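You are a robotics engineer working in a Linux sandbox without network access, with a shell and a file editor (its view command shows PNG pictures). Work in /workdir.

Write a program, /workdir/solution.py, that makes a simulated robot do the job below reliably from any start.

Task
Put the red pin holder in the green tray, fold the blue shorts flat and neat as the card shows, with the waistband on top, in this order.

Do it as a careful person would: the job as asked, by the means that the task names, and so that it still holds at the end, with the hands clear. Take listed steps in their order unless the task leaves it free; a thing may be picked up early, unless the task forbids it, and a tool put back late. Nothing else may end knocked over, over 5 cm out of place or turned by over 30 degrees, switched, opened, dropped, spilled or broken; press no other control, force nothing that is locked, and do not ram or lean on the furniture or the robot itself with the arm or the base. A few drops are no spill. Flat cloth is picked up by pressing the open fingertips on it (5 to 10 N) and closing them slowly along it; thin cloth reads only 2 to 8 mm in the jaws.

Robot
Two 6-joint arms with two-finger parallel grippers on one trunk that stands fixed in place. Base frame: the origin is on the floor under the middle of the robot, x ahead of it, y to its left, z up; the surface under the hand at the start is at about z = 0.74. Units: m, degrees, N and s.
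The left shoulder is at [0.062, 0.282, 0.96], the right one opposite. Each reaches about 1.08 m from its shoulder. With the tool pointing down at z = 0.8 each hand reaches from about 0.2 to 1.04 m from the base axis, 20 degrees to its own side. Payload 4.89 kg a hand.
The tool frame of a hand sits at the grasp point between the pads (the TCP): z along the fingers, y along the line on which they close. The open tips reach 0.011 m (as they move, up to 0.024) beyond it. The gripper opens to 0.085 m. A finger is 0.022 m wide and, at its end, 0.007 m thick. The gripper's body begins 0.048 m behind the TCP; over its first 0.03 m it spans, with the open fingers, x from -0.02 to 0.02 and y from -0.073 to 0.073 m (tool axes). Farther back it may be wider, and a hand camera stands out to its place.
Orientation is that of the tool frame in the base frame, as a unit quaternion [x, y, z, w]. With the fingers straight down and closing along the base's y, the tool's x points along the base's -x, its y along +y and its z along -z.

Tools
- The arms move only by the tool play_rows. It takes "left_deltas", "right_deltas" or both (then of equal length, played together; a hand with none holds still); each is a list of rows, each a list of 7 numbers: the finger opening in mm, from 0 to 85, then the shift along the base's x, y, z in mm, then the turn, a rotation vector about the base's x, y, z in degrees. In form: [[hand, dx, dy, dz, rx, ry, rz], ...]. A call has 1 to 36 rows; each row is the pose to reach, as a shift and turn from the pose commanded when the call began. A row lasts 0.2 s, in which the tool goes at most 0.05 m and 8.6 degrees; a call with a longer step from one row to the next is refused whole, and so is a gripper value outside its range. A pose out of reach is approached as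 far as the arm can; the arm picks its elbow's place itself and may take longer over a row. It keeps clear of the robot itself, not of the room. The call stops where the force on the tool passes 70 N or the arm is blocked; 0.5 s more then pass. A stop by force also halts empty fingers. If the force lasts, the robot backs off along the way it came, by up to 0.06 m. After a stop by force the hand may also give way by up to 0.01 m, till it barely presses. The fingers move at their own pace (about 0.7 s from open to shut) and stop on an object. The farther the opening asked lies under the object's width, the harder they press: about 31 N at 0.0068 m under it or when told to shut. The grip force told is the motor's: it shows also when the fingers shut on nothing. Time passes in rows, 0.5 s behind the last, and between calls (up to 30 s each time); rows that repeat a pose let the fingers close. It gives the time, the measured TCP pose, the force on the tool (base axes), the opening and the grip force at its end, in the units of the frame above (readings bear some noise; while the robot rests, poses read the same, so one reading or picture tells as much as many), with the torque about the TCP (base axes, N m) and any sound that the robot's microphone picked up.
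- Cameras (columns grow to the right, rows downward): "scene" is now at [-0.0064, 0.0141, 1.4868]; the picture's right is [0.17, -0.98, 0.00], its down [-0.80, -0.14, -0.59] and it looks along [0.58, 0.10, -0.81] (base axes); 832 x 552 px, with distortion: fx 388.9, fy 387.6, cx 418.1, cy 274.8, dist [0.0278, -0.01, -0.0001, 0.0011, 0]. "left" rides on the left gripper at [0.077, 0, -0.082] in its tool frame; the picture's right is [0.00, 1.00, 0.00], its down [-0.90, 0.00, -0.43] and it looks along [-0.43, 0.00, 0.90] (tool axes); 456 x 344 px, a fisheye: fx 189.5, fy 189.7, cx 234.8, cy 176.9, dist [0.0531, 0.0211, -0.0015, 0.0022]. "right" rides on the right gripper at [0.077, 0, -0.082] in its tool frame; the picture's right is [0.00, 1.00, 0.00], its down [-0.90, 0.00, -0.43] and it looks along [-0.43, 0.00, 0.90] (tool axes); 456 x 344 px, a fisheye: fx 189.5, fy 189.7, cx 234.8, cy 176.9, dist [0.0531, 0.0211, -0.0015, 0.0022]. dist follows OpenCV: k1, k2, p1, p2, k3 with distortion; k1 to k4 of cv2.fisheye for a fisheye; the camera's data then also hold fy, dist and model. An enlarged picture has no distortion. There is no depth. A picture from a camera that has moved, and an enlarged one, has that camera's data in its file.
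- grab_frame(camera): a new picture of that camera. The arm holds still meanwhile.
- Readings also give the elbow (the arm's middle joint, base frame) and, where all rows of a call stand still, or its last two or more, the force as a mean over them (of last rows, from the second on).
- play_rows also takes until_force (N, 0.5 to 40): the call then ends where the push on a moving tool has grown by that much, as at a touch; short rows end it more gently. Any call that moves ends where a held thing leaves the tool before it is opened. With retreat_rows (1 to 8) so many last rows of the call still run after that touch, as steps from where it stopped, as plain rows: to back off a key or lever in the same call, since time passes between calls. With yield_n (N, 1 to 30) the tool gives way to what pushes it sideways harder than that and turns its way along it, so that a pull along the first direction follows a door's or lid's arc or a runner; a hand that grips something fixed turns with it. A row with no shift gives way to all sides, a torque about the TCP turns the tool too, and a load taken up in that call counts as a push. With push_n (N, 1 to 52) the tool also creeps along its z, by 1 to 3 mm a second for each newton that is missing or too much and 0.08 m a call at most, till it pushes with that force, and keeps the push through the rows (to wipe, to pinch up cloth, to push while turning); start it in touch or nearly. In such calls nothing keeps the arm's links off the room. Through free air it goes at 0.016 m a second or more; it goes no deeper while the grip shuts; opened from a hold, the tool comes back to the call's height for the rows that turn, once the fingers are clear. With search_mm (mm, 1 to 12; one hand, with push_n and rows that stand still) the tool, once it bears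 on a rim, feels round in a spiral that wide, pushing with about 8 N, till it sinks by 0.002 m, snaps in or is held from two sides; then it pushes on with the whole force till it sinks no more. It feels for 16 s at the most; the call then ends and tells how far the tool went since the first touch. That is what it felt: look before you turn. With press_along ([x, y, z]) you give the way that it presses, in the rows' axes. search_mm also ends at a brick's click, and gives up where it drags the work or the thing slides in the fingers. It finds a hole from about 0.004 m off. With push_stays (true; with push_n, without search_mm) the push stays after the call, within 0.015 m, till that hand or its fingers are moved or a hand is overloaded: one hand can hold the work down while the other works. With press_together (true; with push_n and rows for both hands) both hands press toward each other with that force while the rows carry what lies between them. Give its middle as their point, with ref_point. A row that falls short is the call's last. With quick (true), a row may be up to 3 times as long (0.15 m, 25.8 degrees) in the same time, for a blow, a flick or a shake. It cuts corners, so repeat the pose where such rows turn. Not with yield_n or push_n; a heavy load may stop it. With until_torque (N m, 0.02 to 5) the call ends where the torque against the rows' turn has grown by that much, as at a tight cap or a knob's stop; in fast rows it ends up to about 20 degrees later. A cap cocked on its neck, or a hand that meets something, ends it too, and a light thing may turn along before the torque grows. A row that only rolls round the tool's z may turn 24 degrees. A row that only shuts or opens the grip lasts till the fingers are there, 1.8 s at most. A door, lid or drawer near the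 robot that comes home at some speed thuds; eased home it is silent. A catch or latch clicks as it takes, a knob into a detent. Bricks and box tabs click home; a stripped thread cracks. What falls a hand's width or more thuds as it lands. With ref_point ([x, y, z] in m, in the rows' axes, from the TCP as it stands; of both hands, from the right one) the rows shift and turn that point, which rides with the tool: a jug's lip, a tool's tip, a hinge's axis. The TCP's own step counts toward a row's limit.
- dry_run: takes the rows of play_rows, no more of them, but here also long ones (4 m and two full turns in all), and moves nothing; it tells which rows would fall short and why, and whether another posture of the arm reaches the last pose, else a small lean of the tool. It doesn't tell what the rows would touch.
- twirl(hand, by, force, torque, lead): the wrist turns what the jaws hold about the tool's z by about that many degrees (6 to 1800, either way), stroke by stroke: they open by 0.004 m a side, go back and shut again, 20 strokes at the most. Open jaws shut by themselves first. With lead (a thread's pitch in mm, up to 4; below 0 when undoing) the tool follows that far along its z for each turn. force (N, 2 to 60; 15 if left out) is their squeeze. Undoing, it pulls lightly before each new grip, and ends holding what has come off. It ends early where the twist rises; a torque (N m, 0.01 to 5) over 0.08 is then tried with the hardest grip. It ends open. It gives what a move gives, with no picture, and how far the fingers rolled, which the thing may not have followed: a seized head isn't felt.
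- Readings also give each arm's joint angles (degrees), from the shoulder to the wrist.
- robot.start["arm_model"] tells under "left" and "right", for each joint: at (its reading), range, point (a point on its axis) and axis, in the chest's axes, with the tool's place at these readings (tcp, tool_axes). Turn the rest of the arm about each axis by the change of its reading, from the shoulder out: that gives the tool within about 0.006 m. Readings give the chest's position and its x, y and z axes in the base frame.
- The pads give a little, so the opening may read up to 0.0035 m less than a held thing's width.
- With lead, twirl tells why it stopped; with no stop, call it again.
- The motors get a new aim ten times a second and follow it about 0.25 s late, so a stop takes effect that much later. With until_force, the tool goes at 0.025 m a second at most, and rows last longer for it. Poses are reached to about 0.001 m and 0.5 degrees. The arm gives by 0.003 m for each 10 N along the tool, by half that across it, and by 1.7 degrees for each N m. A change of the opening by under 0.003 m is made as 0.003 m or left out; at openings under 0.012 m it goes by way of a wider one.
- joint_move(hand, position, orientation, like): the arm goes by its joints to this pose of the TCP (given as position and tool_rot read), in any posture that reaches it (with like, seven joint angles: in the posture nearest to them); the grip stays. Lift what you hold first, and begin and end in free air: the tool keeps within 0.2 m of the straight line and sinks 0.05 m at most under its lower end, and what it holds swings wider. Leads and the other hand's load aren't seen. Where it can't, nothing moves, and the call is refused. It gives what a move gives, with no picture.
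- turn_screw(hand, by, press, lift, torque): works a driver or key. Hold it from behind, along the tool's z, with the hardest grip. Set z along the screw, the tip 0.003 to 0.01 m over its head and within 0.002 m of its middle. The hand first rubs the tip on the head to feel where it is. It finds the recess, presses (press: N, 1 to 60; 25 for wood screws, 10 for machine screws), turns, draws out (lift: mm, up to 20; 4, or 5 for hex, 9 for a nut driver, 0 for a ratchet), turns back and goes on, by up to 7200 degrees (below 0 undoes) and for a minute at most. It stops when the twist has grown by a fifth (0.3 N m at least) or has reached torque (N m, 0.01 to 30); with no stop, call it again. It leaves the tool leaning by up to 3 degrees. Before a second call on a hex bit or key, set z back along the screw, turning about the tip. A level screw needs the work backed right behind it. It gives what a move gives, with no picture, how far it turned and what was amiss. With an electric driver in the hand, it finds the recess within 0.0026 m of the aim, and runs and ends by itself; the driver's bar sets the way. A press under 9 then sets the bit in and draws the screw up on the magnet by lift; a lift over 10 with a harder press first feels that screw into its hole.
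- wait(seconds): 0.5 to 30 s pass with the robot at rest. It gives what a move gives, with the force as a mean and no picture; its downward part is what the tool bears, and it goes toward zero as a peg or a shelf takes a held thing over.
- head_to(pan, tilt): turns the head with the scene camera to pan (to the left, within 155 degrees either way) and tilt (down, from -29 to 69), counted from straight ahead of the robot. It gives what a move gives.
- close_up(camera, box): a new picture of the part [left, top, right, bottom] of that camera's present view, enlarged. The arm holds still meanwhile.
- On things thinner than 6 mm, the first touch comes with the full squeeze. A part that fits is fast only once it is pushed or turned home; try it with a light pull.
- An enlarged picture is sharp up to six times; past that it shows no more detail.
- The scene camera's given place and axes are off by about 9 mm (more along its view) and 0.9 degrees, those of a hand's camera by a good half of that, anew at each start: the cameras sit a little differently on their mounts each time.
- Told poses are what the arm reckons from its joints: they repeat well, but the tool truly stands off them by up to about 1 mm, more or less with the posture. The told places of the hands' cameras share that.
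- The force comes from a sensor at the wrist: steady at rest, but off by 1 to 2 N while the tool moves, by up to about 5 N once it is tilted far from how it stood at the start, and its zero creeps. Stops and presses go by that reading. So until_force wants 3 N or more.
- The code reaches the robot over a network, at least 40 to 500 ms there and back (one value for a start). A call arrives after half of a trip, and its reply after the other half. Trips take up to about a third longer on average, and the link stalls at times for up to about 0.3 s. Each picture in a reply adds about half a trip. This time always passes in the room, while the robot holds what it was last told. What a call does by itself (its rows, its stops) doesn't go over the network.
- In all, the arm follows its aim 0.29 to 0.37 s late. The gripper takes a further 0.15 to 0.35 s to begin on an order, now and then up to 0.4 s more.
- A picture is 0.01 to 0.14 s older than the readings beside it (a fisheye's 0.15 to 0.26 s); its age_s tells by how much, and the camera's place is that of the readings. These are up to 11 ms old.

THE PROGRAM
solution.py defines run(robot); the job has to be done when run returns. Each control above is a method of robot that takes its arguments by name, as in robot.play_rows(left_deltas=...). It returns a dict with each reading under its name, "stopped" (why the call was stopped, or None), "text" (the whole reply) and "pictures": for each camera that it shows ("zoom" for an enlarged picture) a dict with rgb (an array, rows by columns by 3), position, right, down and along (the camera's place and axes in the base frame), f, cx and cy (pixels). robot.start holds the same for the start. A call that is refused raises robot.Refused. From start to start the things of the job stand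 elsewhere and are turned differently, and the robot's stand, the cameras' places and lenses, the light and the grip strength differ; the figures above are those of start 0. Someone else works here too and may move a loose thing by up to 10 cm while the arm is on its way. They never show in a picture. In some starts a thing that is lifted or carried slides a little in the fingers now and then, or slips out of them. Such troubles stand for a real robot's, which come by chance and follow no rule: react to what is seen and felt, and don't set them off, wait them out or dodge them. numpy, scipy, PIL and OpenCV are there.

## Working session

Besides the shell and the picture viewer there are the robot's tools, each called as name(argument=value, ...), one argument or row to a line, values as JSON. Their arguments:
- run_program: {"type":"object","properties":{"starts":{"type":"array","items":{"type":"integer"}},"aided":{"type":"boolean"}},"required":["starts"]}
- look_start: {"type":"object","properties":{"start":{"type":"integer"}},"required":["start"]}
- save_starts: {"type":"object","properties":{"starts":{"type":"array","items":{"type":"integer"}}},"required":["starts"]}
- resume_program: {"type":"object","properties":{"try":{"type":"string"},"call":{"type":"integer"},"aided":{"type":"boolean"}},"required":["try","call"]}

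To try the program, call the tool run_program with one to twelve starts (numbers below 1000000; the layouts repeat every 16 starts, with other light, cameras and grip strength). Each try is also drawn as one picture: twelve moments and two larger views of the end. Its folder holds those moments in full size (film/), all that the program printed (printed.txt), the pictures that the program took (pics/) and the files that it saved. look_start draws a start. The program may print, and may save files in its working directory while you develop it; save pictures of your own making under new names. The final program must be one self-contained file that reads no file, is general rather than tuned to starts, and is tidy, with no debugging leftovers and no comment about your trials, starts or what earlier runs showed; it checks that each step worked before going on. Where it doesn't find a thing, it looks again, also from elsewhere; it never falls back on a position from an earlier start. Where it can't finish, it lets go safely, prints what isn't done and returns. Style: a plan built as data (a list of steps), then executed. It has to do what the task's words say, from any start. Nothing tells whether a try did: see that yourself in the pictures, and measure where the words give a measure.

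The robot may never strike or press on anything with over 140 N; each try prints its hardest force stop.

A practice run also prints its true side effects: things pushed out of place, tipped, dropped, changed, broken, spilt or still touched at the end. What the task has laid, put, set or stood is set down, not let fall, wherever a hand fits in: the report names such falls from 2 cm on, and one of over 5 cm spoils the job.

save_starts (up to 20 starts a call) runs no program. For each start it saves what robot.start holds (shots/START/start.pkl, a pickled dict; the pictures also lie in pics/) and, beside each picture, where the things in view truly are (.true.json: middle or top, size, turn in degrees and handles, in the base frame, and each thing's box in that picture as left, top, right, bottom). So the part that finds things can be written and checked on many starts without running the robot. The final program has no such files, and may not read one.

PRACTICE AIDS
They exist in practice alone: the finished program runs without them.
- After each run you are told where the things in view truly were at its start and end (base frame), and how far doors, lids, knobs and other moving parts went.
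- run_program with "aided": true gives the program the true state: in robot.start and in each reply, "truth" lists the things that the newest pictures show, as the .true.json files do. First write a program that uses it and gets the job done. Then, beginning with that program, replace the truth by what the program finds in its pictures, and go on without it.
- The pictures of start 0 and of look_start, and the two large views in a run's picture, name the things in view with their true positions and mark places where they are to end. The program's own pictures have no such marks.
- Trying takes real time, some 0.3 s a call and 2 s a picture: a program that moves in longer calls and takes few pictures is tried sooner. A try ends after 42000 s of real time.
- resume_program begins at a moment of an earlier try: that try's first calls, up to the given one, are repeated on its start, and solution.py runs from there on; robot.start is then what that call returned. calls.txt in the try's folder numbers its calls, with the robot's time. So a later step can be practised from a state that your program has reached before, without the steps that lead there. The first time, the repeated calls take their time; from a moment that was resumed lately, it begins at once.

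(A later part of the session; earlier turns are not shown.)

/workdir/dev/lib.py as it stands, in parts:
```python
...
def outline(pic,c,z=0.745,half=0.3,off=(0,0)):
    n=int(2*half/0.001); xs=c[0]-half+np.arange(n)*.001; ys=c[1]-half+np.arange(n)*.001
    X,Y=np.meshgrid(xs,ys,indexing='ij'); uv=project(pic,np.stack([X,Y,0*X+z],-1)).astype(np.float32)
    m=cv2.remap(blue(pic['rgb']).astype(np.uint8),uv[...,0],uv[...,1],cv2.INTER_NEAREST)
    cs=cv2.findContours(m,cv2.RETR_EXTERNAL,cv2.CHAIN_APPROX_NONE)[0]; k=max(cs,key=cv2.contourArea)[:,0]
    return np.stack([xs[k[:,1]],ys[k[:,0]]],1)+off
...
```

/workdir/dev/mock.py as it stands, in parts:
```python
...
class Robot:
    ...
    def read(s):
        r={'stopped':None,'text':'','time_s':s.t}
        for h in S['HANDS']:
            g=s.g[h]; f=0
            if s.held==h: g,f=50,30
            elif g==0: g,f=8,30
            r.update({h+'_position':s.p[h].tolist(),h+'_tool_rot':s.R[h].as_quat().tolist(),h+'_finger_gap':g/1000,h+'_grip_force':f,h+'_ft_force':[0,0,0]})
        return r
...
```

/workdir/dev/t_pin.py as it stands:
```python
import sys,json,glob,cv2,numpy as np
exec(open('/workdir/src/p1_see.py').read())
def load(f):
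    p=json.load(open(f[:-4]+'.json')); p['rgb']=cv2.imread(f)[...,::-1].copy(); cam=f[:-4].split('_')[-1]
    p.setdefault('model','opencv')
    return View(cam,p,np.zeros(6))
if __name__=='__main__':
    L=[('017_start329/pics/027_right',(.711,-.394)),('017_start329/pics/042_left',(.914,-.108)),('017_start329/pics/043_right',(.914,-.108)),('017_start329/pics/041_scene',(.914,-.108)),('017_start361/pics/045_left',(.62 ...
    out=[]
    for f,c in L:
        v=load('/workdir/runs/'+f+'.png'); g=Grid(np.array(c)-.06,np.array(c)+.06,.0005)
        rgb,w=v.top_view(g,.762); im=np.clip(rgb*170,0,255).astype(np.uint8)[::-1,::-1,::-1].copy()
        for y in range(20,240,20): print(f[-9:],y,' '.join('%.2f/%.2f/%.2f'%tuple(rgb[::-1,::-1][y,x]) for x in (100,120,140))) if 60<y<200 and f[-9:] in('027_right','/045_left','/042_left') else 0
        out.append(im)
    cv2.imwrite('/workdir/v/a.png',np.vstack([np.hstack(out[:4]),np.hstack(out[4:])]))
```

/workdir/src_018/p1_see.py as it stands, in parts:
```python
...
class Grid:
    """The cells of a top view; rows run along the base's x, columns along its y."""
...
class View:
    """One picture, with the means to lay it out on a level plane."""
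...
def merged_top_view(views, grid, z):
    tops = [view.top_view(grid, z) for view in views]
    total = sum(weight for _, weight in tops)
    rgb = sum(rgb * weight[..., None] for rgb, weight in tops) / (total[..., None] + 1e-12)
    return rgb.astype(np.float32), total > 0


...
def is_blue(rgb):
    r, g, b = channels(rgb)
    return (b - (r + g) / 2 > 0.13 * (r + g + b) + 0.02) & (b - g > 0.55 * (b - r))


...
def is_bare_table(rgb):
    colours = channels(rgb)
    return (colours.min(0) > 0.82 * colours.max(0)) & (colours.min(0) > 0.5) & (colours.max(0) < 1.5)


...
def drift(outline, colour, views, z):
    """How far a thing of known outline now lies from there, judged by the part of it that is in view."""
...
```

```bash
cd /workdir; sed -n 1,270p src/p3_job.py
```

```text
# ---------------------------------------------------------------- what is known of the table

LOOKOUTS = [(0.60, 0.30, 0), (0.75, 0.45, -25), (0.50, 0.55, 25)]      # x and y of the hands, pan of the head


class Job:
    """The robot, and what it has seen and done so far."""

    def __init__(self, robot):
        self.robot, self.arms = robot, Arms(robot)
        self.errors = {camera: np.zeros(6) for camera in ("scene", *HANDS)}
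        self.pin_holder = self.tray = self.table_edge = self.bare_table = None
        self.spread = self.shorts = self.open_side = None
        self.blocked_yaws = []
        self.slid = self.pressed = False

    def look(self, *cameras):
        return [View(camera, self.robot.grab_frame(camera=camera)["pictures"][camera], self.errors[camera],
                     camera in HANDS and self.arms.gap(camera) > 75) for camera in cameras]

    def look_wide(self, xy, spacing):
        """Look from high up, with the hands on either side of a place."""
        self.arms.move({hand: [shifted(self.arms.pose(hand), up=TABLE_Z + 0.32 - self.arms.pose(hand).position[2])]
                        for hand in HANDS})
        self.arms.travel({hand: tips_at(np.add(xy, (0, SIDE[hand] * spacing)), 0.31, 0, OPEN) for hand in HANDS})
        return self.look("scene", *HANDS)

    def look_down_on(self, xy, angle):
        """Look straight down on a place with both hands, their cameras outward."""
        frame = Frame(xy, angle)
        self.arms.travel({hand: tips_at(frame.point(0, 0.08 * SIDE[hand]), 0.18, angle - 90 * SIDE[hand], OPEN)
                          for hand in HANDS})
        return self.look(*HANDS)

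    def search(self, name, finder, views):
        """Find a thing in the given views or, failing that, from other places."""
        found = finder(views)
        for x, spacing, pan in LOOKOUTS:
            if found is None:
                self.robot.head_to(pan=pan, tilt=50)
                found = finder(self.look_wide((x, 0), spacing))
        if found is None:
            raise Trouble(f"the {name} is not to be seen")
        return found

    def measure_shorts(self, near, angle, thickness):
        """Take the outline of the shorts afresh; look a second time if they lie elsewhere than thought."""
        for _ in range(2):
            views = self.look_down_on(near, angle)
            outline, _ = trace_cloth(views, near, TABLE_Z + thickness)
            expected, near = near, self.search("shorts", locate_cloth, views) if outline is None else middle(outline)
            if outline is not None and np.linalg.norm(near - expected) < 0.05:
                break
        if outline is None:
            raise Trouble("the shorts are not to be seen")
        self.shorts = Cloth(outline, Frame(near, square_angle(outline, angle)))
        return self.shorts


def survey(job):
    """Find everything, and work out from the flat shorts how the cameras sit on their mounts."""
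    first = [View(camera, picture, job.errors[camera]) for camera, picture in job.robot.start["pictures"].items()]
    near = job.search("shorts", locate_cloth, first)
    views = job.look_wide(near + (0.02, 0), 0.24)
    near = job.search("shorts", locate_cloth, views)
    views += job.look_down_on(near, 0)
    job.errors = {**job.errors, **mounting_errors(views, near)}
    views = [View(view.camera, view.picture, job.errors[view.camera]) for view in views]
    job.spread = job.shorts = spread_shorts(trace_cloth(views, near, TABLE_Z + 0.004)[0])
    job.table_edge = find_table_edge(views[:3], job.shorts.outline)
    rgb, seen = merged_top_view(views, WORK_AREA, TABLE_Z)
    job.tray = job.search("tray", find_tray, views)
    job.pin_holder = job.search("pin holder", find_pin_holder, views)
    bare = is_bare_table(rgb) & seen | (np.linalg.norm(WORK_AREA.xy - job.pin_holder.middle, axis=-1) < 0.04)
    job.bare_table = WORK_AREA.cell * ndimage.distance_transform_edt(ndimage.binary_closing(bare, iterations=2))


def surveyed(job):
    return job.pin_holder is not None


# ---------------------------------------------------------------- the pin holder

PIN_HOLDER_WIDTH, PIN_OPENING, PIN_GRIP = 50, 74, 38
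CARRY_HEIGHT = 0.04             # clears the waistband and the tray's rim
RIGHTING_ROLL = 55              # rolled this far, a holder that lay on its side settles on its foot


class Hold(namedtuple("Hold", "hand yaw lean")):
    """A way to hold the pin holder; the hand leans about the line on which it closes."""

    def at(self, xy, height, gap):
        lean = self.lean * Frame((0, 0), self.yaw).along
        return tips_at(xy, height + 0.003, self.yaw, PIN_HOLDER_WIDTH, lean)._replace(gap=gap)

    def reaches(self, xy):
        return feasible({self.hand: [self.at(xy, height, OPEN) for height in (0, 0.09)]})


def ways_to_carry(holder):
    """Holds for taking and for setting down, with their cost; a holder on its side is rolled upright on the way."""
    if not holder.top.any():
        for hold in itertools.starmap(Hold, itertools.product(HANDS, range(-90, 91, 15), (0, 12, 24))):
            yield hold.lean + 0.05 * abs(hold.yaw), hold, hold
        return
    yaw, roll = (heading(holder.top) + 90) % 180 - 90, np.copysign(RIGHTING_ROLL, holder.top[0])
    for hand, lean, end_yaw in itertools.product(HANDS, (-30, -15, 0, 15), range(-90, 91, 45)):
        end_lean = np.clip(lean + roll, -40, 25)
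        yield (3 * abs(lean + roll - end_lean) + 0.05 * abs(end_yaw - yaw),
               Hold(hand, yaw, lean), Hold(hand, end_yaw, end_lean))


def plan_carry(job):
    """The best pair of holds that leaves the fingers room, and whether it reaches the tray."""
    choices = []
    for cost, take, put in ways_to_carry(job.pin_holder):
        if take.reaches(job.pin_holder.middle):
            direct = put.reaches(job.tray.middle)
            fingers = Frame(job.pin_holder.middle, take.yaw).point(0, np.array([-0.052, -0.042, 0.042, 0.052]))
            cramped = np.maximum(0, 0.025 - WORK_AREA.sample(job.bare_table, fingers)).sum()
            blocked = sum(abs(take.yaw - yaw) < 30 for yaw in job.blocked_yaws)
            tray_hand = SIDE[take.hand] * job.tray.middle[1] > 0
            handing_on = 0 if direct else 100 if tray_hand else 16
            choices.append((cost + 500 * cramped + 30 * blocked + handing_on, take, put, direct))
    if not choices:
        raise Trouble("the pin holder is out of reach")
    return min(choices)[1:]


def relay_spot(job, put):
    """A bare place from which the other hand can take the pin holder on to the tray."""
    taker = Hold(other(put.hand), 0, 0)
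    spots = WORK_AREA.xy[::4, ::4][job.bare_table[::4, ::4] > 0.03]
    spots = spots[(spots[:, 0] > job.table_edge + 0.04) & (spots[:, 0] < job.shorts.middle[0] + 0.05)]
    room = np.array([min(0.06, -depth_inside(job.shorts.outline, spot), -depth_inside(job.tray.outline, spot) - 0.025,
                         spot[0] - job.table_edge) for spot in spots])
    detour = cdist(spots, [job.pin_holder.middle, job.tray.middle]).sum(1)
    for i in np.argsort(detour - 30 * room):
        if room[i] > 0.035 and put.reaches(spots[i]) and taker.reaches(spots[i] + 0.01 * unit(spots[i])):
            return spots[i]
    raise Trouble("there is no bare place on which to pass the pin holder to the other hand")


def hover_over_pin_holder(job):
    """Go just above the pin holder, till a look from there shows it as it was thought to be."""
    for _ in range(4):
        expected, (take, put, direct) = job.pin_holder, plan_carry(job)
        job.arms.travel({**PARKED, take.hand: take.at(expected.middle, 0.09, OPEN)})
        seen = job.pin_holder = job.search("pin holder", find_pin_holder, job.look(take.hand, "scene"))
        if (np.linalg.norm(seen.middle - expected.middle) < 0.02 and np.linalg.norm(seen.top - expected.top) < 0.25
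                and job.arms.pose(take.hand).position[2] < TABLE_Z + 0.15):
            return take, put, direct
    raise Trouble("the pin holder does not stay in one place")


def lift_pin_holder(job, take):
    arms, hand = job.arms, take.hand
    spot = job.pin_holder.middle - 0.005 * job.pin_holder.top
    on_cloth = depth_inside(job.shorts.outline, spot) > -0.02
    arms.move({hand: [take.at(spot, 0.05, PIN_OPENING)]}, speed=0.12)
    if arms.feel_down({hand: take.at(spot, 0.007 * on_cloth, PIN_OPENING)}):
        job.blocked_yaws.append(take.yaw)
        raise Trouble("the fingers met something on the way down to the pin holder")
    arms.move({hand: [shifted(arms.pose(hand), gap=PIN_GRIP)]})
    if not arms.holds(hand):
        raise Trouble("the fingers missed the pin holder")
    carry_pin_holder(arms, take, spot)


def carry_pin_holder(arms, hold, xy):
    arms.move({hold.hand: [hold.at(xy, CARRY_HEIGHT, PIN_GRIP)]}, speed=0.16)
    if not arms.holds(hold.hand):
        raise Trouble("the pin holder slipped out of the fingers")


def track_tray(job, views):
    """Take note if these close views show the tray elsewhere than it was; tell whether they do."""
    shift = drift(job.tray.outline, is_green, views, TABLE_Z + 0.02)
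    if np.linalg.norm(shift) < 0.02:
        return False
    job.tray = Tray(job.tray.middle + shift, job.tray.outline + shift)
    return True


def move_pin_holder(job):
    """Set the pin holder in the tray or, where one hand cannot do that, within the other hand's reach."""
    take, put, direct = hover_over_pin_holder(job)
    arms, hand, goal = job.arms, take.hand, job.tray.middle if direct else relay_spot(job, put)
    lift_pin_holder(job, take)
    carry_pin_holder(arms, put, goal)
    if direct and track_tray(job, job.look(hand)):
        goal = job.tray.middle
        carry_pin_holder(arms, put, goal)
    arms.feel_down({hand: put.at(goal, -0.002, PIN_GRIP)})
    arms.move({hand: [shifted(arms.pose(hand), gap=PIN_OPENING), put.at(goal, 0.05, PIN_OPENING),
                      put.at(goal, 0.09, OPEN)]}, speed=0.12)
    views = job.look(hand, "scene")
    if direct:
        track_tray(job, views[:1])
    job.pin_holder = job.search("pin holder", find_pin_holder, views)


def find_pin_holder_again(job):
    views = job.look_wide(job.shorts.middle, 0.3)
    job.tray = job.search("tray", find_tray, views)
    job.pin_holder = job.search("pin holder", find_pin_holder, views)


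def pin_holder_in_tray(job):
    """Whether it is inside the rim, and upright unless it lies so near the rim that no finger fits beside it."""
    (centre, top), rim = job.pin_holder, job.tray.outline
    fingers = Frame(centre, heading(top)).point(0, np.array([-0.044, 0.044]))
    to_be_righted = top.any() and min(depth_inside(rim, finger) for finger in fingers) > 0.012
    return depth_inside(rim, centre) > 0.02 and not to_be_righted


# ---------------------------------------------------------------- handling cloth

# A way to pinch: the opening, how far inside the chosen point the fingers' middle starts, how far it moves on
# as they close (so that the inner finger can stand still), and the least that the shut jaws must read.
Bite = namedtuple("Bite", "opening inset slide least_gap")
SEAM_BITE = Bite(44, 0.016, 0.020, 2.6)
RIDGE_BITE = Bite(68, 0.0, 0.0, 7.5)
PINCH_FORCES = (7, 10, 5)


class Grip(namedtuple("Grip", "point inward yaw bite lean")):
    """A hand's hold on the cloth at a point."""

    def closing(self, share, height):
        centre = self.point + self.inward * (self.bite.inset + share * self.bite.slide)
        return tips_at(centre, height, self.yaw, self.bite.opening * (1 - share), self.lean)

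    def ready(self, height):
        return self.closing(0, height)

    def shut(self):
        return self.closing(1, 0.003)


def confirm_shorts(job):
    """With the hands already close, make sure that the shorts still lie where they were measured."""
    if np.linalg.norm(drift(job.shorts.outline, is_blue, job.look(*HANDS), TABLE_Z + 0.008)) > 0.025:
        raise Trouble("the shorts have been moved")


def rub(arms, grips, shares, height, force):
    """Work the pressing fingers along the cloth; a slight creep keeps the rows at an even pace."""
    rows = {hand: [shifted(grip.closing(share, height), 0.0002 * (i - 5) * grip.inward)
                   for i, share in enumerate(shares)] for hand, grip in grips.items()}
    if arms.play(rows, push_n=force, press_along=[0, 0, -1]):
        arms.play({hand: [shifted(arms.pose(hand), gap=rows[hand][-1].gap)] for hand in grips})


def pinch(job, grips, thickness):
    """Press the open fingertips on the cloth and close them along it, till each hand has every layer."""
    arms = job.arms
    arms.travel({hand: grip.ready(thickness + 0.035) for hand, grip in grips.items()})
    confirm_shorts(job)
    arms.move({hand: [grip.ready(thickness)] for hand, grip in grips.items()}, speed=0.08)
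    shares = np.linspace(0, 1, max(grip.bite.opening for grip in grips.values()) // 7 + 1).tolist()
    for force in PINCH_FORCES:
        rub(arms, grips, [0] * 5 + shares + [1, 1], thickness, force)
        grips = {hand: grip for hand, grip in grips.items() if arms.thickness_held(hand) < grip.bite.least_gap}
        if not grips:
            return
        rub(arms, grips, shares[::-1], 0.003, 5)
        arms.move({hand: [grip.ready(thickness)] for hand, grip in grips.items()}, speed=0.08)
```

```bash
cd /workdir; sed -n 270,530p src/p3_job.py; cat dev/log.py; cat dev/v8.py; cat dev/t_drift2.py
```

```text
        arms.move({hand: [grip.ready(thickness)] for hand, grip in grips.items()}, speed=0.08)
    raise Trouble("the fingers did not catch the cloth")


def carry_cloth(arms, paths, speed):
    arms.move(paths, speed)
    if not all(arms.holds(hand) for hand in paths):
        raise Trouble("the cloth slipped out of the fingers")


def pats(pressed, gap):
    """Down to each of these poses from above, and up again."""
    return [shifted(pose, up=up, gap=gap) for pose in pressed for up in (0.036, 0, 0, 0.036)]


def find_shorts_again(job):
    shorts = job.measure_shorts(job.shorts.middle, job.shorts.frame.angle, 0.008)
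    if shorts.area > 0.88 * job.spread.area:
        job.spread = job.shorts = spread_shorts(shorts.outline)


# ---------------------------------------------------------------- step 1 of the card: leg on leg

# For each pinched corner: which end of the shorts it is at, how far out that end is measured, how far from the
# end the fingers stand (upright, and leaning, when only their near edge bears), and how far inside the other
# leg's edge and how high they let go.
Corner = namedtuple("Corner", "end out from_end inside height")
WAIST_CORNER = Corner(1, 0.12, (0.021, 0.018), 0.030, 0.013)
HEM_CORNER = Corner(-1, 0.21, (0.017, 0.027), 0.047, 0.011)
LAND_AHEAD = 0.003

# A way to lay leg on leg: the side that is lifted, the hand that takes the waist's corner, and how far each hand
# leans forward to gain reach, where it pinches and where it lets go.
LegWay = namedtuple("LegWay", "side waist_hand waist_leans hem_leans")
LegFold = namedtuple("LegFold", "grips paths smoothing")


def smooth_corner(landing, outward):
    """From where a corner is laid: open, stroke the pinched strip out flat, and pat it down."""
    opened = shifted(landing, gap=22)
    return ([opened, shifted(opened, 0.05 * outward), shifted(opened, 0.05 * outward, 0.03)]
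            + pats((shifted(landing, way * outward, -0.008) for way in (0.010, 0.028)), 4))


def leg_fold(shorts, way, steps):
    """One hand takes the waist's corner, the other one the hem's; both go over to the other leg."""
    frame, side, fold = shorts.frame, way.side, LegFold({}, {}, {})
    for hand, corner, (lean, end_lean) in ((way.waist_hand, WAIST_CORNER, way.waist_leans),
                                           (other(way.waist_hand), HEM_CORNER, way.hem_leans)):
        along = shorts.end(corner.end, corner.out * side) - corner.end * corner.from_end[lean > 0]
        grip = Grip(frame.point(along, shorts.side(side, along)), -side * frame.across, frame.angle, SEAM_BITE,
                    lean * frame.along)
        goal = frame.point(along + LAND_AHEAD, shorts.side(-side, along) + side * corner.inside)
        landing = tips_at(goal, corner.height, frame.angle, SHUT, end_lean * frame.along)
        rise = 0.43 * np.linalg.norm(landing.position - grip.shut().position)
        fold.grips[hand], fold.paths[hand] = grip, arch(grip.shut(), landing, rise, steps)
        fold.smoothing[hand] = smooth_corner(landing, grip.inward)
    return fold


def leg_ways(shorts):
    """The ways to lay leg on leg, each with its cost: the hands should be upright, above all at the hem's pinch."""
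    lean_pairs = itertools.combinations_with_replacement((0, 10, 20, 30), 2)
    for side, hand, waist_leans, hem_lean in itertools.product((1, -1), HANDS, lean_pairs, (0, 10, 20)):
        order = SIDE[hand] * side
        way = LegWay(side, hand, waist_leans[::order], (hem_lean, 0)[::order])
        yield (way.waist_leans[0] ** 2 / 10 + way.waist_leans[1] + 12 * way.hem_leans[0] + 1.5 * way.hem_leans[1]
               + 5 * (side * shorts.middle[1] < 0) + 10 * (order < 0)), way


def can_fold(shorts, way):
    """Whether the hands can lay leg on leg this way, and make the next fold where that leaves the shorts."""
    fold = leg_fold(shorts, way, steps=7)
    if not feasible({hand: [grip.ready(0.045), *fold.smoothing[hand][1:4], *fold.paths[hand]]
                     for hand, grip in fold.grips.items()}):
        return False
    along, across = shorts.points.T
    halved = Cloth(shorts.frame.point(along, -way.side * np.maximum(-way.side * across, 0.008)), shorts.frame)
    return feasible(ridge_paths(ridge_grips(halved, -way.side), HANG_UP + LAY_OVER))


def best_leg_way(shorts):
    return next((way for _, way in sorted(leg_ways(shorts)) if can_fold(shorts, way)), None)


def best_place(job):
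    """Where on the table, near its front edge and clear of the tray, the shorts are easiest to fold."""
    shorts = job.spread
    x = min(max(job.table_edge + 0.003, 0.40), shorts.frame.origin[0])
    room = min(0.025, cdist(shorts.outline, job.tray.outline).min(), -depth_inside(shorts.outline, job.tray.middle))
    choices = []
    for shift in np.arange(-0.14, 0.15, 0.02):
        frame = Frame((x, shorts.frame.origin[1] + shift), 0)
        placed = Cloth(frame.point(*shorts.points.T), frame)
        if abs(shift) < 0.005 or max(depth_inside(job.tray.outline, p) for p in placed.outline[::8]) < -room:
            choices += [(cost + 300 * abs(shift), way, placed) for cost, way in leg_ways(placed)]
    for _, way, placed in sorted(choices, key=lambda item: item[0]):
        if can_fold(placed, way):
            return placed.frame
    raise Trouble("there is no place where the hands can fold the shorts")


def slide_shorts(job):
    """Press the fingertips on each leg and draw the shorts, flat as they lie, to a better place."""
    arms, old, new = job.arms, job.spread.frame, best_place(job)
    if np.linalg.norm(new.origin - old.origin) > 0.015 or best_leg_way(job.spread) is None:
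        def on_legs(frame, height):
            return {hand: tips_at(frame.point(0.04, 0.17 * SIDE[hand]), height, frame.angle, 50) for hand in HANDS}

        arms.travel(on_legs(old, 0.06))
        confirm_shorts(job)
        arms.move({hand: [pose] for hand, pose in on_legs(old, 0.008).items()}, speed=0.1)
        rows = arms.rows_through({hand: [pose] for hand, pose in on_legs(new, 0.008).items()}, 0.06)
        arms.play({hand: [arms.pose(hand)] * 5 + rows[hand] for hand in HANDS}, push_n=5)
        arms.move({hand: [shifted(arms.pose(hand), up=0.05)] for hand in HANDS})
        old = new
    near = old.point(*job.spread.centre)
    job.spread = job.shorts = spread_shorts(job.measure_shorts(near, old.angle, 0.004).outline)
    job.slid = True


def within_reach(job):
    return job.slid and best_leg_way(job.spread) is not None


def lay_leg_on_leg(job):
    """Carry the two outer corners of one side over to those of the other."""
    if job.shorts is not job.spread:
        raise Trouble("the shorts lie neither spread out nor leg on leg")
    if not within_reach(job):
        slide_shorts(job)
    shorts, way = job.spread, best_leg_way(job.spread)
    if way is None:
        raise Trouble("the shorts are out of reach")
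    fold = leg_fold(shorts, way, steps=24)
    job.open_side = -way.side
    pinch(job, fold.grips, 0.010)
    carry_cloth(job.arms, fold.paths, 0.22)
    job.arms.play(job.arms.rows_through(fold.smoothing, 0.08))
    job.measure_shorts(shorts.frame.point(shorts.centre[0], 0.1 * job.open_side), shorts.frame.angle, 0.008)


def leg_on_leg(job):
    return (abs(job.shorts.width - job.spread.width / 2) < 0.03 and abs(job.shorts.length - job.spread.length) < 0.03
            and abs(job.shorts.area / job.spread.area - 0.5) < 0.08)


# ---------------------------------------------------------------- steps 2 and 3: hems to the waist, waistband on top

CARD_WIDTH, CARD_LENGTH, CARD_TOLERANCE = 0.22, 0.20, 0.02
RIDGE_INSET = 0.018
RIDGE_SLANT = 1.5               # swings the wide hems in under the narrower waist
RIDGE_SHORT = 0.005             # keeps the hems from showing beyond the waistband

# Ways of the fingertips from the fold line: toward the waist, height, lean toward the waist, opening.
HANG_UP = [(0.0, 0.033, 0, SHUT), (0.0, 0.10, 0, SHUT), (0.03, 0.185, 10, SHUT), (0.13, 0.185, 25, SHUT)]
LAY_OVER = [(0.08, 0.145, 25, SHUT), (-0.035, 0.06, 30, SHUT), (-0.08, 0.02, 30, SHUT), (-0.108, 0.012, 30, SHUT)]
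SLIP_OUT = [(-0.108, 0.004, 30, 20), (-0.158, 0.004, 30, 20), (-0.168, 0.06, 30, 20)]


def ridge_grips(halved, open_side):
    """Holds at both ends of the line on which shorts that lie leg on leg are folded in half."""
    inner = halved.side(-open_side, halved.high[0] - 0.03) + 0.07 * open_side
    halfway = (halved.end(1, inner) + halved.end(-1, inner + 0.05 * open_side)) / 2
    frame = Frame(halved.frame.point(halfway - RIDGE_SHORT, inner), halved.frame.angle - open_side * RIDGE_SLANT)
    shorts = Cloth(halved.outline, frame)
    return {hand: Grip(frame.point(0, shorts.side(side, 0) - side * RIDGE_INSET), frame.along,
                       frame.angle - 90 * side, RIDGE_BITE, (0, 0)) for hand, side in SIDE.items()}


def ridge_paths(grips, way):
    return {hand: [tips_at(grip.point + ahead * grip.inward, height, grip.yaw, gap, lean * grip.inward)
                   for ahead, height, lean, gap in way] for hand, grip in grips.items()}


def fold_in_half(job):
    """Lift the shorts by their middle till the hems hang against the waist, and lay them over, hems under."""
    if not leg_on_leg(job):
        raise Trouble("the shorts lie neither leg on leg nor folded in half")
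    frame, grips = job.shorts.frame, ridge_grips(job.shorts, job.open_side)
    pinch(job, grips, 0.012)
    carry_cloth(job.arms, ridge_paths(grips, HANG_UP), 0.12)
    carry_cloth(job.arms, ridge_paths(grips, LAY_OVER), 0.12)
    job.arms.move(ridge_paths(grips, SLIP_OUT), speed=0.07)
    job.measure_shorts(job.shorts.middle - 0.06 * frame.along, frame.angle, 0.012)


def folded_in_half(job):
    return job.shorts.length < CARD_LENGTH + 0.05 and job.shorts.width < CARD_WIDTH + 0.05


# Where the waistband is patted: back from the far end, and out from the spine.
WAISTBAND_SPOTS = [(0.022, 0.014), (0.026, 0.048), (0.026, 0.082), (0.034, 0.112), (0.016, 0.112),
                   (0.034, 0.134), (0.016, 0.134), (0.026, 0.120), (0.026, 0.142), (0.012, 0.124), (0.020, 0.130)]


def press_flat(job):
    """Pat down the fold, the spine and the waistband, where the cloth stands highest."""
    shorts, frame, outward = job.shorts, job.shorts.frame, job.open_side
    hand = HANDS[int(shorts.middle[1] < 0)]
    spine = shorts.side(-outward, shorts.centre[0])
    loose = shorts.side(outward, shorts.low[0] + 0.025)
    waist = shorts.end(1, spine + 0.03 * outward)
    spots = [(shorts.end(-1, across) + 0.015, across)
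             for across in np.linspace(loose - 0.018 * outward, spine + 0.014 * outward, 7)]
    spots += [(along, spine + 0.014 * outward) for along in np.linspace(shorts.low[0] + 0.045, waist - 0.05, 4)]
    spots += [(waist - back, spine + out * outward) for back, out in WAISTBAND_SPOTS]
    path = pats((tips_at(frame.point(*spot), 0.002, frame.angle, 10) for spot in spots), 10)
    job.arms.travel({**PARKED, hand: shifted(path[0], up=0.02)})
    job.arms.move({hand: path}, speed=0.1)
    job.pressed = True
    job.measure_shorts(shorts.middle, frame.angle, 0.010)


def flat_and_to_size(job):
    return job.pressed and np.allclose((job.shorts.width, job.shorts.length), (CARD_WIDTH, CARD_LENGTH),
                                       rtol=0, atol=CARD_TOLERANCE)


# ---------------------------------------------------------------- the plan

Step = namedtuple("Step", "name action worked look_again tries")
PLAN = [
    Step("look over the table", survey, surveyed, None, 2),
    Step("put the pin holder in the tray", move_pin_holder, pin_holder_in_tray, find_pin_holder_again, 7),
    Step("bring the shorts within reach", slide_shorts, within_reach, find_shorts_again, 3),
    Step("lay one leg on the other", lay_leg_on_leg, leg_on_leg, find_shorts_again, 3),
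    Step("fold the hems to the waist and turn the waistband up", fold_in_half, folded_in_half, find_shorts_again, 3),
    Step("press the shorts flat, to the card's size", press_flat, flat_and_to_size, find_shorts_again, 2),
]


def carry_out(step, job):
    """Try a step till it has worked; after trouble, let go and look again first."""
    for _ in range(step.tries):
        try:
            step.action(job)
        except (Trouble, job.robot.Refused) as trouble:
            print(f"{step.name}: {trouble}")
            job.arms.let_go()
            if step.look_again:
                step.look_again(job)
        if step.worked(job):
            return
    raise Trouble("it did not come out as it should")


def run(robot):
    job, to_do = Job(robot), list(PLAN)
    try:
        while to_do:
            carry_out(to_do[0], job)
            to_do.pop(0)
        print(f"Done: the folded shorts are {job.shorts.width:.3f} m wide and {job.shorts.length:.3f} m long.")
    except (Trouble, robot.Refused) as trouble:
        print(f"Not done ({trouble}): {'; '.join(step.name for step in to_do)}")
    job.arms.let_go()
    job.arms.play(job.arms.rows_through({hand: [PARKED[hand]] for hand in HANDS}, 0.22))


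# ======== dev logging
import os, re, sys, time as _time, json
_m = re.search(r'start(\d+)', os.getcwd()); START = int(_m.group(1)) if _m else 0
_T0 = _time.time()
def LOG(*a):
    with open('log.txt', 'a') as f: print(*a, file=f)
_JOB = []
_init = Job.__init__
def _init2(self, robot):
    _init(self, robot); _JOB.append(self)
Job.__init__ = _init2
_TRUTH = {}
def _note(reply):
    for t in reply.get('truth', []):
        if t['name'] == 'blue shorts': _TRUTH['shorts'] = t
        elif 'centre' in t: _TRUTH[t['name']] = t
def _stack():
    f, names = sys._getframe(2), []
    while f:
        n = f.f_code.co_name
        if not n.startswith(('_', '<')) and n not in ('run', 'carry_out', 'main', 'play'): names.append(n)
        f = f.f_back
    return names[::-1]
def _zoom(job, c, half=0.17):
    pic = job.robot.start['pictures']['scene']
    pts = np.array([[c[0]+a*half, c[1]+b*half, z] for a in (-1, 1) for b in (-1, 1) for z in (0.74, 0.8)])
    d = pts-pic['position']; uv = np.stack([d@pic['right'], d@pic['down']], 1)/(d@pic['along'])[:, None]*pic['f']+[pic['cx'], pic['cy']]
    lo = np.maximum(uv.min(0), 0); hi = np.minimum(uv.max(0), [831, 551])
    _note(job.robot.close_up(camera='scene', box=[int(lo[0]), int(lo[1]), int(hi[0]), int(hi[1])]))
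_play = Arms.play
ZOOM_AFTER = ()
def _play2(self, rows, **options):
    out = _play(self, rows, **options); r = self.reading; _note(r); names = _stack()
    extra = [l for l in r['text'].split('\n') if not l.startswith(('time_s', 'left_', 'right_', 'chest', 'head pan', 'left joints', 'right joints'))]
    LOG('%s t=%.1f real %.0f' % ('>'.join(names), r['time_s'], _time.time()-_T0), *['| %s %s F%s g%.1f/%.0f' % (h[0], r[h+'_position'], r[h+'_ft_force'], r[h+'_finger_gap']*1000, r[h+'_grip_force']) for h in rows], extra or '')
    t = _TRUTH.get('shorts')
    if t and t != _TRUTH.get('last'):
        _TRUTH['last'] = t; LOG('    T', t['own_corners'], 'neck', t['neck'], 'top', t['top_z'])
    if any(n in names for n in ZOOM_AFTER) and _JOB[0].shorts is not None:
        _zoom(_JOB[0], np.mean([self.pose(h).position[:2] for h in HANDS], 0), 0.2)
    return out
Arms.play = _play2
_look = Job.look
def _look2(self, *cameras):
    views = []
    for camera in cameras:
        reply = self.robot.grab_frame(camera=camera); _note(reply)
        views.append(View(camera, reply['pictures'][camera], self.errors[camera], camera in HANDS and self.arms.gap(camera) > 75))
    return views
Job.look = _look2
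_drift = drift
def drift(*a):
    s = _drift(*a); LOG('    drift', s.round(3)); return s
_best = best_leg_way
def best_leg_way(s):
    c = _best(s); LOG('    leg fold', c and '(%d, %s %s%s)' % (c.side, c.waist_hand[0], c.waist_leans, c.hem_leans)); return c
_measure = Job.measure_shorts
def _measure2(self, near, angle, thickness):
    s = _measure(self, near, angle, thickness)
    LOG('    seen: middle', s.middle.round(3), 'angle %.1f width %.3f length %.3f area %.4f' % (s.frame.angle, s.width, s.length, s.area))
    return s
Job.measure_shorts = _measure2
_carry_out = carry_out
def carry_out(step, job):
    LOG('==', step.name)
    try: _carry_out(step, job)
    finally:
        t = _TRUTH.get('shorts')
        rec = dict(step=step.name, truth=t, time=job.arms.reading['time_s'], real=_time.time()-_T0)
        if job.shorts is not None:
            s = job.shorts
            rec.update(outline=s.outline.round(4).tolist(), origin=s.frame.origin.tolist(), angle=float(s.frame.angle), width=s.width, length=s.length, open_side=job.open_side, errors={k: v.tolist() for k, v in job.errors.items()})
            LOG('    state: hem', job.spread.frame.origin.round(3), '%.1f' % job.spread.frame.angle, 'edge', job.table_edge, 'pin', job.pin_holder, 'true', _TRUTH.get('red pin holder', {}).get('centre'), 'tray', job.tray and job.tray.middle, 'true', _TRUTH.get('green tray', {}).get('centre'))
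        with open('steps.jsonl', 'a') as f: print(json.dumps(rec), file=f)
_run = run
def run(robot):
    _note(robot.start); _run(robot)
    if _JOB[0].shorts is not None: _zoom(_JOB[0], _JOB[0].shorts.middle, 0.14)
    print('real %.0f s' % (_time.time()-_T0))
K = (START // 16) % 6
_plan_carry, _relay_spot, _TIPPED = plan_carry, relay_spot, []
def plan_carry(job):
    if K < 4 and not _TIPPED:
        yaw, a, b = [(0, 24, -40), (10, -35, 27), (80, 24, -40), (-45, -35, 27)][K]
        return Hold('right', yaw, a), Hold('right', yaw, b), False
    out = _plan_carry(job); LOG('    plan', job.pin_holder, out); return out
def relay_spot(job, put):
    if K < 4 and not _TIPPED:
        _TIPPED.append(1)
        return job.spread.frame.point(0.1, -0.12) if K == 2 else job.pin_holder.middle - (0.04, 0.0)
    return _relay_spot(job, put)
_carry_pin = carry_pin_holder
def carry_pin_holder(arms, hold, xy):
    job = _JOB[0]
    if K >= 4 and not _TIPPED and np.linalg.norm(xy - job.pin_holder.middle) > 0.05 and (K == 4 or np.linalg.norm(xy - job.tray.middle) < 0.02):
        t = job.tray.outline; rims = (t + np.roll(t, 1, 0)) / 2
        spot = job.spread.frame.point(0.345, 0.0) if K == 4 else min(rims, key=lambda r: r[1]) + (0, 0.005)
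        _TIPPED.append(1); _carry_pin(arms, hold, spot); at = arms.pose(hold.hand)
        arms.play({hold.hand: [shifted(at, gap=62)] * 4}); LOG('    DROP', K, spot.round(3))
        arms.play(arms.rows_through({hold.hand: [shifted(at, up=0.04, gap=62), shifted(at, up=0.04, gap=38)]}, 0.1))
        raise Trouble('forced drop')
    return _carry_pin(arms, hold, xy)
_in_tray = pin_holder_in_tray
def _in_tray2(job):
    t = _TRUTH.get('red pin holder', {}); LOG('    pin seen', job.pin_holder, 'true', t.get('centre'), 'tilt', t.get('tilt'), 'yaw', t.get('yaw')); return _in_tray(job)
PLAN[1] = PLAN[1]._replace(worked=_in_tray2)
del PLAN[2:]
import sys; sys.path.insert(0,'/workdir/dev')
exec(open('/workdir/dev/t_pin.py').read().split("if __name__")[0])
out=[]; rng=np.random.default_rng(0)
for d in sorted(glob.glob('/workdir/runs/01[4568]_*')):
    g={s['step'][:4]:s for s in map(json.loads,open(d+'/steps.jsonl'))}
    if 'pres' not in g: continue
    fs=[f for f in sorted(glob.glob(d+'/pics/*.png')) if 'scene' not in f and 'zoom' not in f]
    pairs=[(a,b) for a,b in zip(fs,fs[1:]) if 'left' in a and 'right' in b and int(b.split('/')[-1][:3])==int(a.split('/')[-1][:3])+1 and json.load(open(a[:-4]+'.json'))['position'][2]<.96]
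    for (a,b),k in zip(pairs[::-1],('lay ','brin','put ')):
        vs=[]
        for f in (a,b):
            v=load(f); vs.append(View(v.camera,v.picture,np.array(g[k]['errors'][v.camera]),False))
        o=np.array(g[k]['outline']); e=np.linalg.norm(drift(o,is_blue,vs,.748))
        t=rng.uniform(0,6.28); sh=rng.uniform(.04,.1)*np.array([np.cos(t),np.sin(t)])
        out.append((k,e,np.linalg.norm(drift(o+sh,is_blue,vs,.748)),a[-32:]))
for k in ('put ','brin','lay '):
    X=[o for o in out if o[0]==k]; print(k,len(X),np.percentile([o[1] for o in X],[50,90,100]).round(3),'shifted min',np.sort([o[2] for o in X])[:4].round(3),max(X,key=lambda o:o[1])[3])
```

```bash
cd /workdir; grep -n "evidence" src_018/p1_see.py; cat > dev/t_drift3.py <<'EOF'
import sys; sys.path.insert(0,'/workdir/dev')
exec(open('/workdir/dev/t_pin.py').read().split("if __name__")[0])
def drift_old(outline, colour, views, z):
    grid = Grid(outline.min(0) - 0.12, outline.max(0) + 0.12, 0.004)
    rgb, seen = merged_top_view(views, grid, z)
    evidence = np.float32(seen * (colour(rgb).astype(float) - is_bare_table(rgb)))
    corners = np.int32(np.round((outline - grid.low) / grid.cell)[:, ::-1])
    shape = cv2.fillPoly(np.zeros_like(evidence), [corners], 1.0)[30:-30, 30:-30]
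    fit = cv2.matchTemplate(evidence, shape, cv2.TM_CCORR)
    shifts = (np.moveaxis(np.indices(fit.shape), 0, -1) - 30).reshape(-1, 2)
    return grid.cell * shifts[np.argmax(fit.ravel() - 3 * np.linalg.norm(shifts, axis=1))]
out=[]
for d in sorted(glob.glob('/workdir/runs/01[4568]_*')):
    g={s['step'][:4]:s for s in map(json.loads,open(d+'/steps.jsonl'))}
    if 'pres' not in g: continue
    fs=[f for f in sorted(glob.glob(d+'/pics/*.png')) if 'scene' not in f and 'zoom' not in f]
    pairs=[(a,b) for a,b in zip(fs,fs[1:]) if 'left' in a and 'right' in b and int(b.split('/')[-1][:3])==int(a.split('/')[-1][:3])+1 and json.load(open(a[:-4]+'.json'))['position'][2]<.96]
    for (a,b),k in zip(pairs[::-1],('lay ','brin','put ')):
        vs=[]
        for f in (a,b):
            v=load(f); vs.append(View(v.camera,v.picture,np.array(g[k]['errors'][v.camera]),False))
        o=np.array(g[k]['outline']); e=np.linalg.norm(drift(o,is_blue,vs,.748)); e0=np.linalg.norm(drift_old(o,is_blue,vs,.748))
        if max(e,e0)>.011: print(k,'new %.3f old %.3f'%(e,e0),a[-32:],len(pairs))
        out.append((e,e0))
print(len(out),np.median(out,0))
EOF
python3 dev/t_drift3.py
```

```text
275:    evidence = np.float32(seen * (1.0 * colour(rgb) - is_bare_table(rgb)))
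277:    shape = cv2.fillPoly(np.zeros_like(evidence), [corners], 1.0)[30:-30, 30:-30]
278:    fit = cv2.matchTemplate(evidence, shape, cv2.TM_CCORR)
brin new 0.032 old 0.009 s/014_start148/pics/041_left.png 2
brin new 0.066 old 0.067 s/014_start149/pics/041_left.png 2
lay  new 0.151 old 0.151 s/014_start153/pics/039_left.png 2
brin new 0.084 old 0.076 s/014_start153/pics/027_left.png 2
put  new 0.084 old 0.084 s/014_start154/pics/067_left.png 4
lay  new 0.170 old 0.170 s/015_start160/pics/031_left.png 1
put  new 0.046 old 0.051 s/015_start181/pics/051_left.png 4
lay  new 0.122 old 0.121 s/015_start186/pics/052_left.png 2
brin new 0.091 old 0.091 s/015_start186/pics/041_left.png 2
put  new 0.037 old 0.047 s/015_start191/pics/053_left.png 4
lay  new 0.170 old 0.170 s/015_start213/pics/053_left.png 2
brin new 0.054 old 0.051 s/015_start213/pics/041_left.png 2
lay  new 0.156 old 0.156 s/018_start408/pics/032_left.png 1
121 [0.004 0.004]
```

```bash
cd /workdir; grep -n "drift\|==" runs/014_start148/log.txt | head -20; ls runs/014_start148/pics/*.png | xargs -n1 basename | tr '\n' ' '; cat > dev/t_drift4.py <<'EOF'
import sys; sys.path.insert(0,'/workdir/dev')
exec(open('/workdir/dev/t_pin.py').read().split("if __name__")[0])
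d='/workdir/runs/014_start148'
g={s['step'][:4]:s for s in map(json.loads,open(d+'/steps.jsonl'))}
vs=[]
for f in (d+'/pics/041_left.png',d+'/pics/042_right.png'):
    v=load(f); vs.append(View(v.camera,v.picture,np.array(g['brin']['errors'][v.camera]),False))
o=np.array(g['brin']['outline'])
grid = Grid(o.min(0) - 0.12, o.max(0) + 0.12, 0.002)
rgb, seen = merged_top_view(vs, grid, .748)
ev=seen * np.where(is_blue(rgb), 1, -1 * (rgb.max(-1) > 0.5))
im=np.clip(rgb*150,0,255).astype(np.uint8); e=np.dstack([(ev*100+128).astype(np.uint8)]*3)
c=np.int32(np.round((o - grid.low) / grid.cell)[:, ::-1])
for i in (im,e): cv2.polylines(i,[c],True,(255,0,0),1)
top=np.hstack([im,e]); raw=np.hstack([v.picture['rgb'] for v in vs])
W=max(top.shape[1],raw.shape[1]); pad=lambda a:np.pad(a,((0,0),(0,W-a.shape[1]),(0,0)))
cv2.imwrite('/workdir/v/a.png',np.vstack([pad(top),pad(raw)])[...,::-1]); print(drift(o,is_blue,vs,.748))
EOF
python3 dev/t_drift4.py
```

```text
1:== look over the table
7:== put the pin holder in the tray
13:    drift [ 0.    -0.004]
17:== bring the shorts within reach
19:    drift [0. 0.]
30:== lay one leg on the other
34:    drift [ 0.008 -0.004]
46:== fold the hems to the waist and turn the waistband up
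48:    drift [0.004 0.   ]
64:== press the shorts flat, to the card's size
000_left.png 000_right.png 000_scene.png 003_scene.png 004_left.png 005_right.png 007_left.png 008_right.png 012_left.png 013_scene.png 020_left.png 021_scene.png 025_left.png 026_scene.png 028_left.png 030_right.png 036_left.png 038_right.png 041_left.png 042_right.png 051_left.png 052_right.png 055_left.png 056_right.png 067_left.png 068_right.png 069_zoom.png 081_left.png 082_right.png 083_zoom.png 088_zoom.png 092_zoom.png 096_zoom.png 099_zoom.png [ 0.028 -0.016]
```

View /workdir/v/a.png

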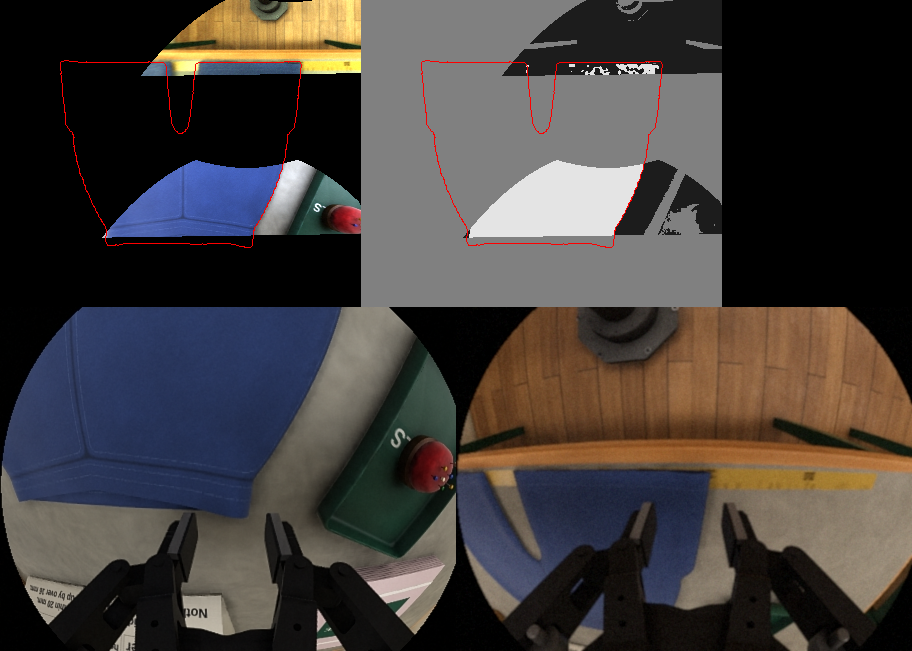

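```bash
cd /workdir; sed -n 1,30p dev/t_pin.py; cat > dev/t_white.py <<'EOF'
import sys; sys.path.insert(0,'/workdir/dev')
exec(open('/workdir/dev/t_pin.py').read().split("if __name__")[0])
for d in ['/workdir/runs/014_start148']+sorted(glob.glob('/workdir/runs/018_*'))[:4]:
    print(d)
    for cam in ('left','right','scene'):
        print(' ',cam,' '.join('%s:%s'%(f.split('/')[-1][:3],','.join('%d'%c for c in load(f).white)) for f in sorted(glob.glob(d+'/pics/*%s.png'%cam))))
EOF
python3 dev/t_white.py
```

```text
import sys,json,glob,cv2,numpy as np
exec(open('/workdir/src/p1_see.py').read())
def load(f):
    p=json.load(open(f[:-4]+'.json')); p['rgb']=cv2.imread(f)[...,::-1].copy(); cam=f[:-4].split('_')[-1]
    p.setdefault('model','opencv')
    return View(cam,p,np.zeros(6))
if __name__=='__main__':
    L=[('017_start329/pics/027_right',(.711,-.394)),('017_start329/pics/042_left',(.914,-.108)),('017_start329/pics/043_right',(.914,-.108)),('017_start329/pics/041_scene',(.914,-.108)),('017_start361/pics/045_left',(.62,.25)),('017_start361/pics/028_left',(.62,.25)),('017_start361/pics/035_left',(.62,.25)),('018_start407/pics/012_right',(.914,-.33))]
    out=[]
    for f,c in L:
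        v=load('/workdir/runs/'+f+'.png'); g=Grid(np.array(c)-.06,np.array(c)+.06,.0005)
        rgb,w=v.top_view(g,.762); im=np.clip(rgb*170,0,255).astype(np.uint8)[::-1,::-1,::-1].copy()
        for y in range(20,240,20): print(f[-9:],y,' '.join('%.2f/%.2f/%.2f'%tuple(rgb[::-1,::-1][y,x]) for x in (100,120,140))) if 60<y<200 and f[-9:] in('027_right','/045_left','/042_left') else 0
        out.append(im)
    cv2.imwrite('/workdir/v/a.png',np.vstack([np.hstack(out[:4]),np.hstack(out[4:])]))
/workdir/runs/014_start148
  left 000:142,136,121 004:133,127,113 007:135,129,115 012:134,128,115 020:126,119,106 025:133,126,111 028:120,114,101 036:129,123,109 041:98,93,82 051:146,140,124 055:137,131,116 067:141,134,119 081:135,128,114
  right 000:135,122,106 005:127,114,99 008:132,120,104 030:125,112,97 038:143,131,114 042:127,113,97 052:140,127,110 056:132,120,104 068:136,123,107 082:149,135,117
  scene 000:136,131,116 003:138,133,120 013:137,131,117 021:139,134,121 026:139,134,121
/workdir/runs/018_start400
  left 000:125,123,117 004:128,126,120 007:134,132,127 011:132,133,134 022:125,123,118 026:133,134,135 034:131,128,120 040:144,141,133 043:137,136,130 048:108,106,101 058:131,130,126 062:125,123,117 072:129,128,124 086:124,123,119
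  right 000:184,182,174 005:187,185,180 008:194,191,184 023:182,179,174 044:187,184,178 049:144,138,127 059:181,179,174 063:183,182,176 073:188,185,179 087:174,171,166
  scene 000:169,148,134 003:169,147,134 012:167,149,137 021:168,148,134 027:165,148,136 035:172,153,141 041:172,153,140
/workdir/runs/018_start401
  left 000:112,120,122 004:113,121,122 007:112,120,122 028:122,131,132 032:94,89,77 042:105,112,114 046:115,125,126 056:99,104,106 071:115,123,124
  right 000:119,125,125 005:119,124,124 008:125,132,133 011:114,120,120 019:109,117,119 024:122,130,131 029:116,123,123 033:113,120,120 043:126,132,133 047:113,119,119 058:118,124,125 072:124,128,128
  scene 000:120,128,129 003:119,127,128 012:119,128,129 020:120,128,128 025:120,128,128
/workdir/runs/018_start402
  left 000:155,156,150 004:157,158,153 007:147,148,143 026:148,147,142 034:165,167,162 039:170,171,166 042:164,165,159 050:169,170,164 054:159,160,153 064:155,156,150 068:149,150,145 078:167,167,161 092:169,170,164
  right 000:158,169,166 005:148,159,156 008:161,174,171 012:142,151,148 022:137,147,144 043:130,140,136 051:161,175,173 055:156,142,115 065:152,165,162 069:144,155,153 079:144,155,152 093:154,166,164
  scene 000:140,141,134 003:142,144,137 013:146,149,141 023:145,148,140 027:142,144,137 035:145,147,140 040:146,148,141
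/workdir/runs/018_start403
  left 000:157,150,143 004:153,147,141 007:160,154,147 027:150,144,136 034:140,134,126 039:155,148,139 042:143,137,129 050:156,150,142 053:134,126,116 065:153,147,140 068:153,148,140 078:136,130,125 091:159,153,146
  right 000:173,172,165 005:169,168,158 008:139,138,131 012:138,138,132 023:134,131,121 043:147,146,136 051:145,144,136 054:136,135,126 066:138,137,129 069:132,131,124 079:133,132,125 092:140,139,131
  scene 000:167,160,148 003:169,163,153 013:167,161,149 024:160,152,138 028:171,163,152 035:172,166,157 040:172,166,157
```

```bash
cd /workdir; sed -n 1,12p runs/018_start408/calls.txt | cut -c1-200; cat runs/018_start408/pics/032_left.json; grep -n "drift\|==" runs/018_start408/log.txt; ls runs/018_start408/pics/*.png | xargs -n1 basename | tr '\n' ' '
```

```text
1 1.1 s play_rows
2 2.6 s play_rows
3 2.7 s grab_frame
4 2.9 s grab_frame
5 3.0 s grab_frame
6 6.3 s play_rows
7 6.4 s grab_frame
8 6.6 s grab_frame
9 12.0 s play_rows
10 12.1 s grab_frame
11 12.2 s grab_frame
12 14.2 s play_rows
{"position": [0.3329, -0.2976, 0.8886], "right": [0.0678, 0.9977, 0.0014], "down": [0.903, -0.0619, 0.4251], "along": [0.4242, -0.0276, -0.9051], "f": 189.5, "cx": 234.8, "cy": 176.9, "fy": 189.7, "dist": [0.0531, 0.0211, -0.0015, 0.0022], "model": "fisheye", "age_s": 0.242}1:== look over the table
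7:== put the pin holder in the tray
13:    drift [ 0.    -0.004]
17:== bring the shorts within reach
23:== lay one leg on the other
27:    drift [0. 0.]
39:== fold the hems to the waist and turn the waistband up
41:    drift [0. 0.]
55:== press the shorts flat, to the card's size
000_left.png 000_right.png 000_scene.png 003_scene.png 004_left.png 005_right.png 007_left.png 008_right.png 011_right.png 012_scene.png 019_right.png 020_scene.png 024_right.png 025_scene.png 028_left.png 029_right.png 032_left.png 033_right.png 042_left.png 043_right.png 045_left.png 047_right.png 056_left.png 057_right.png 071_left.png 072_right.png 076_zoom.png 
```

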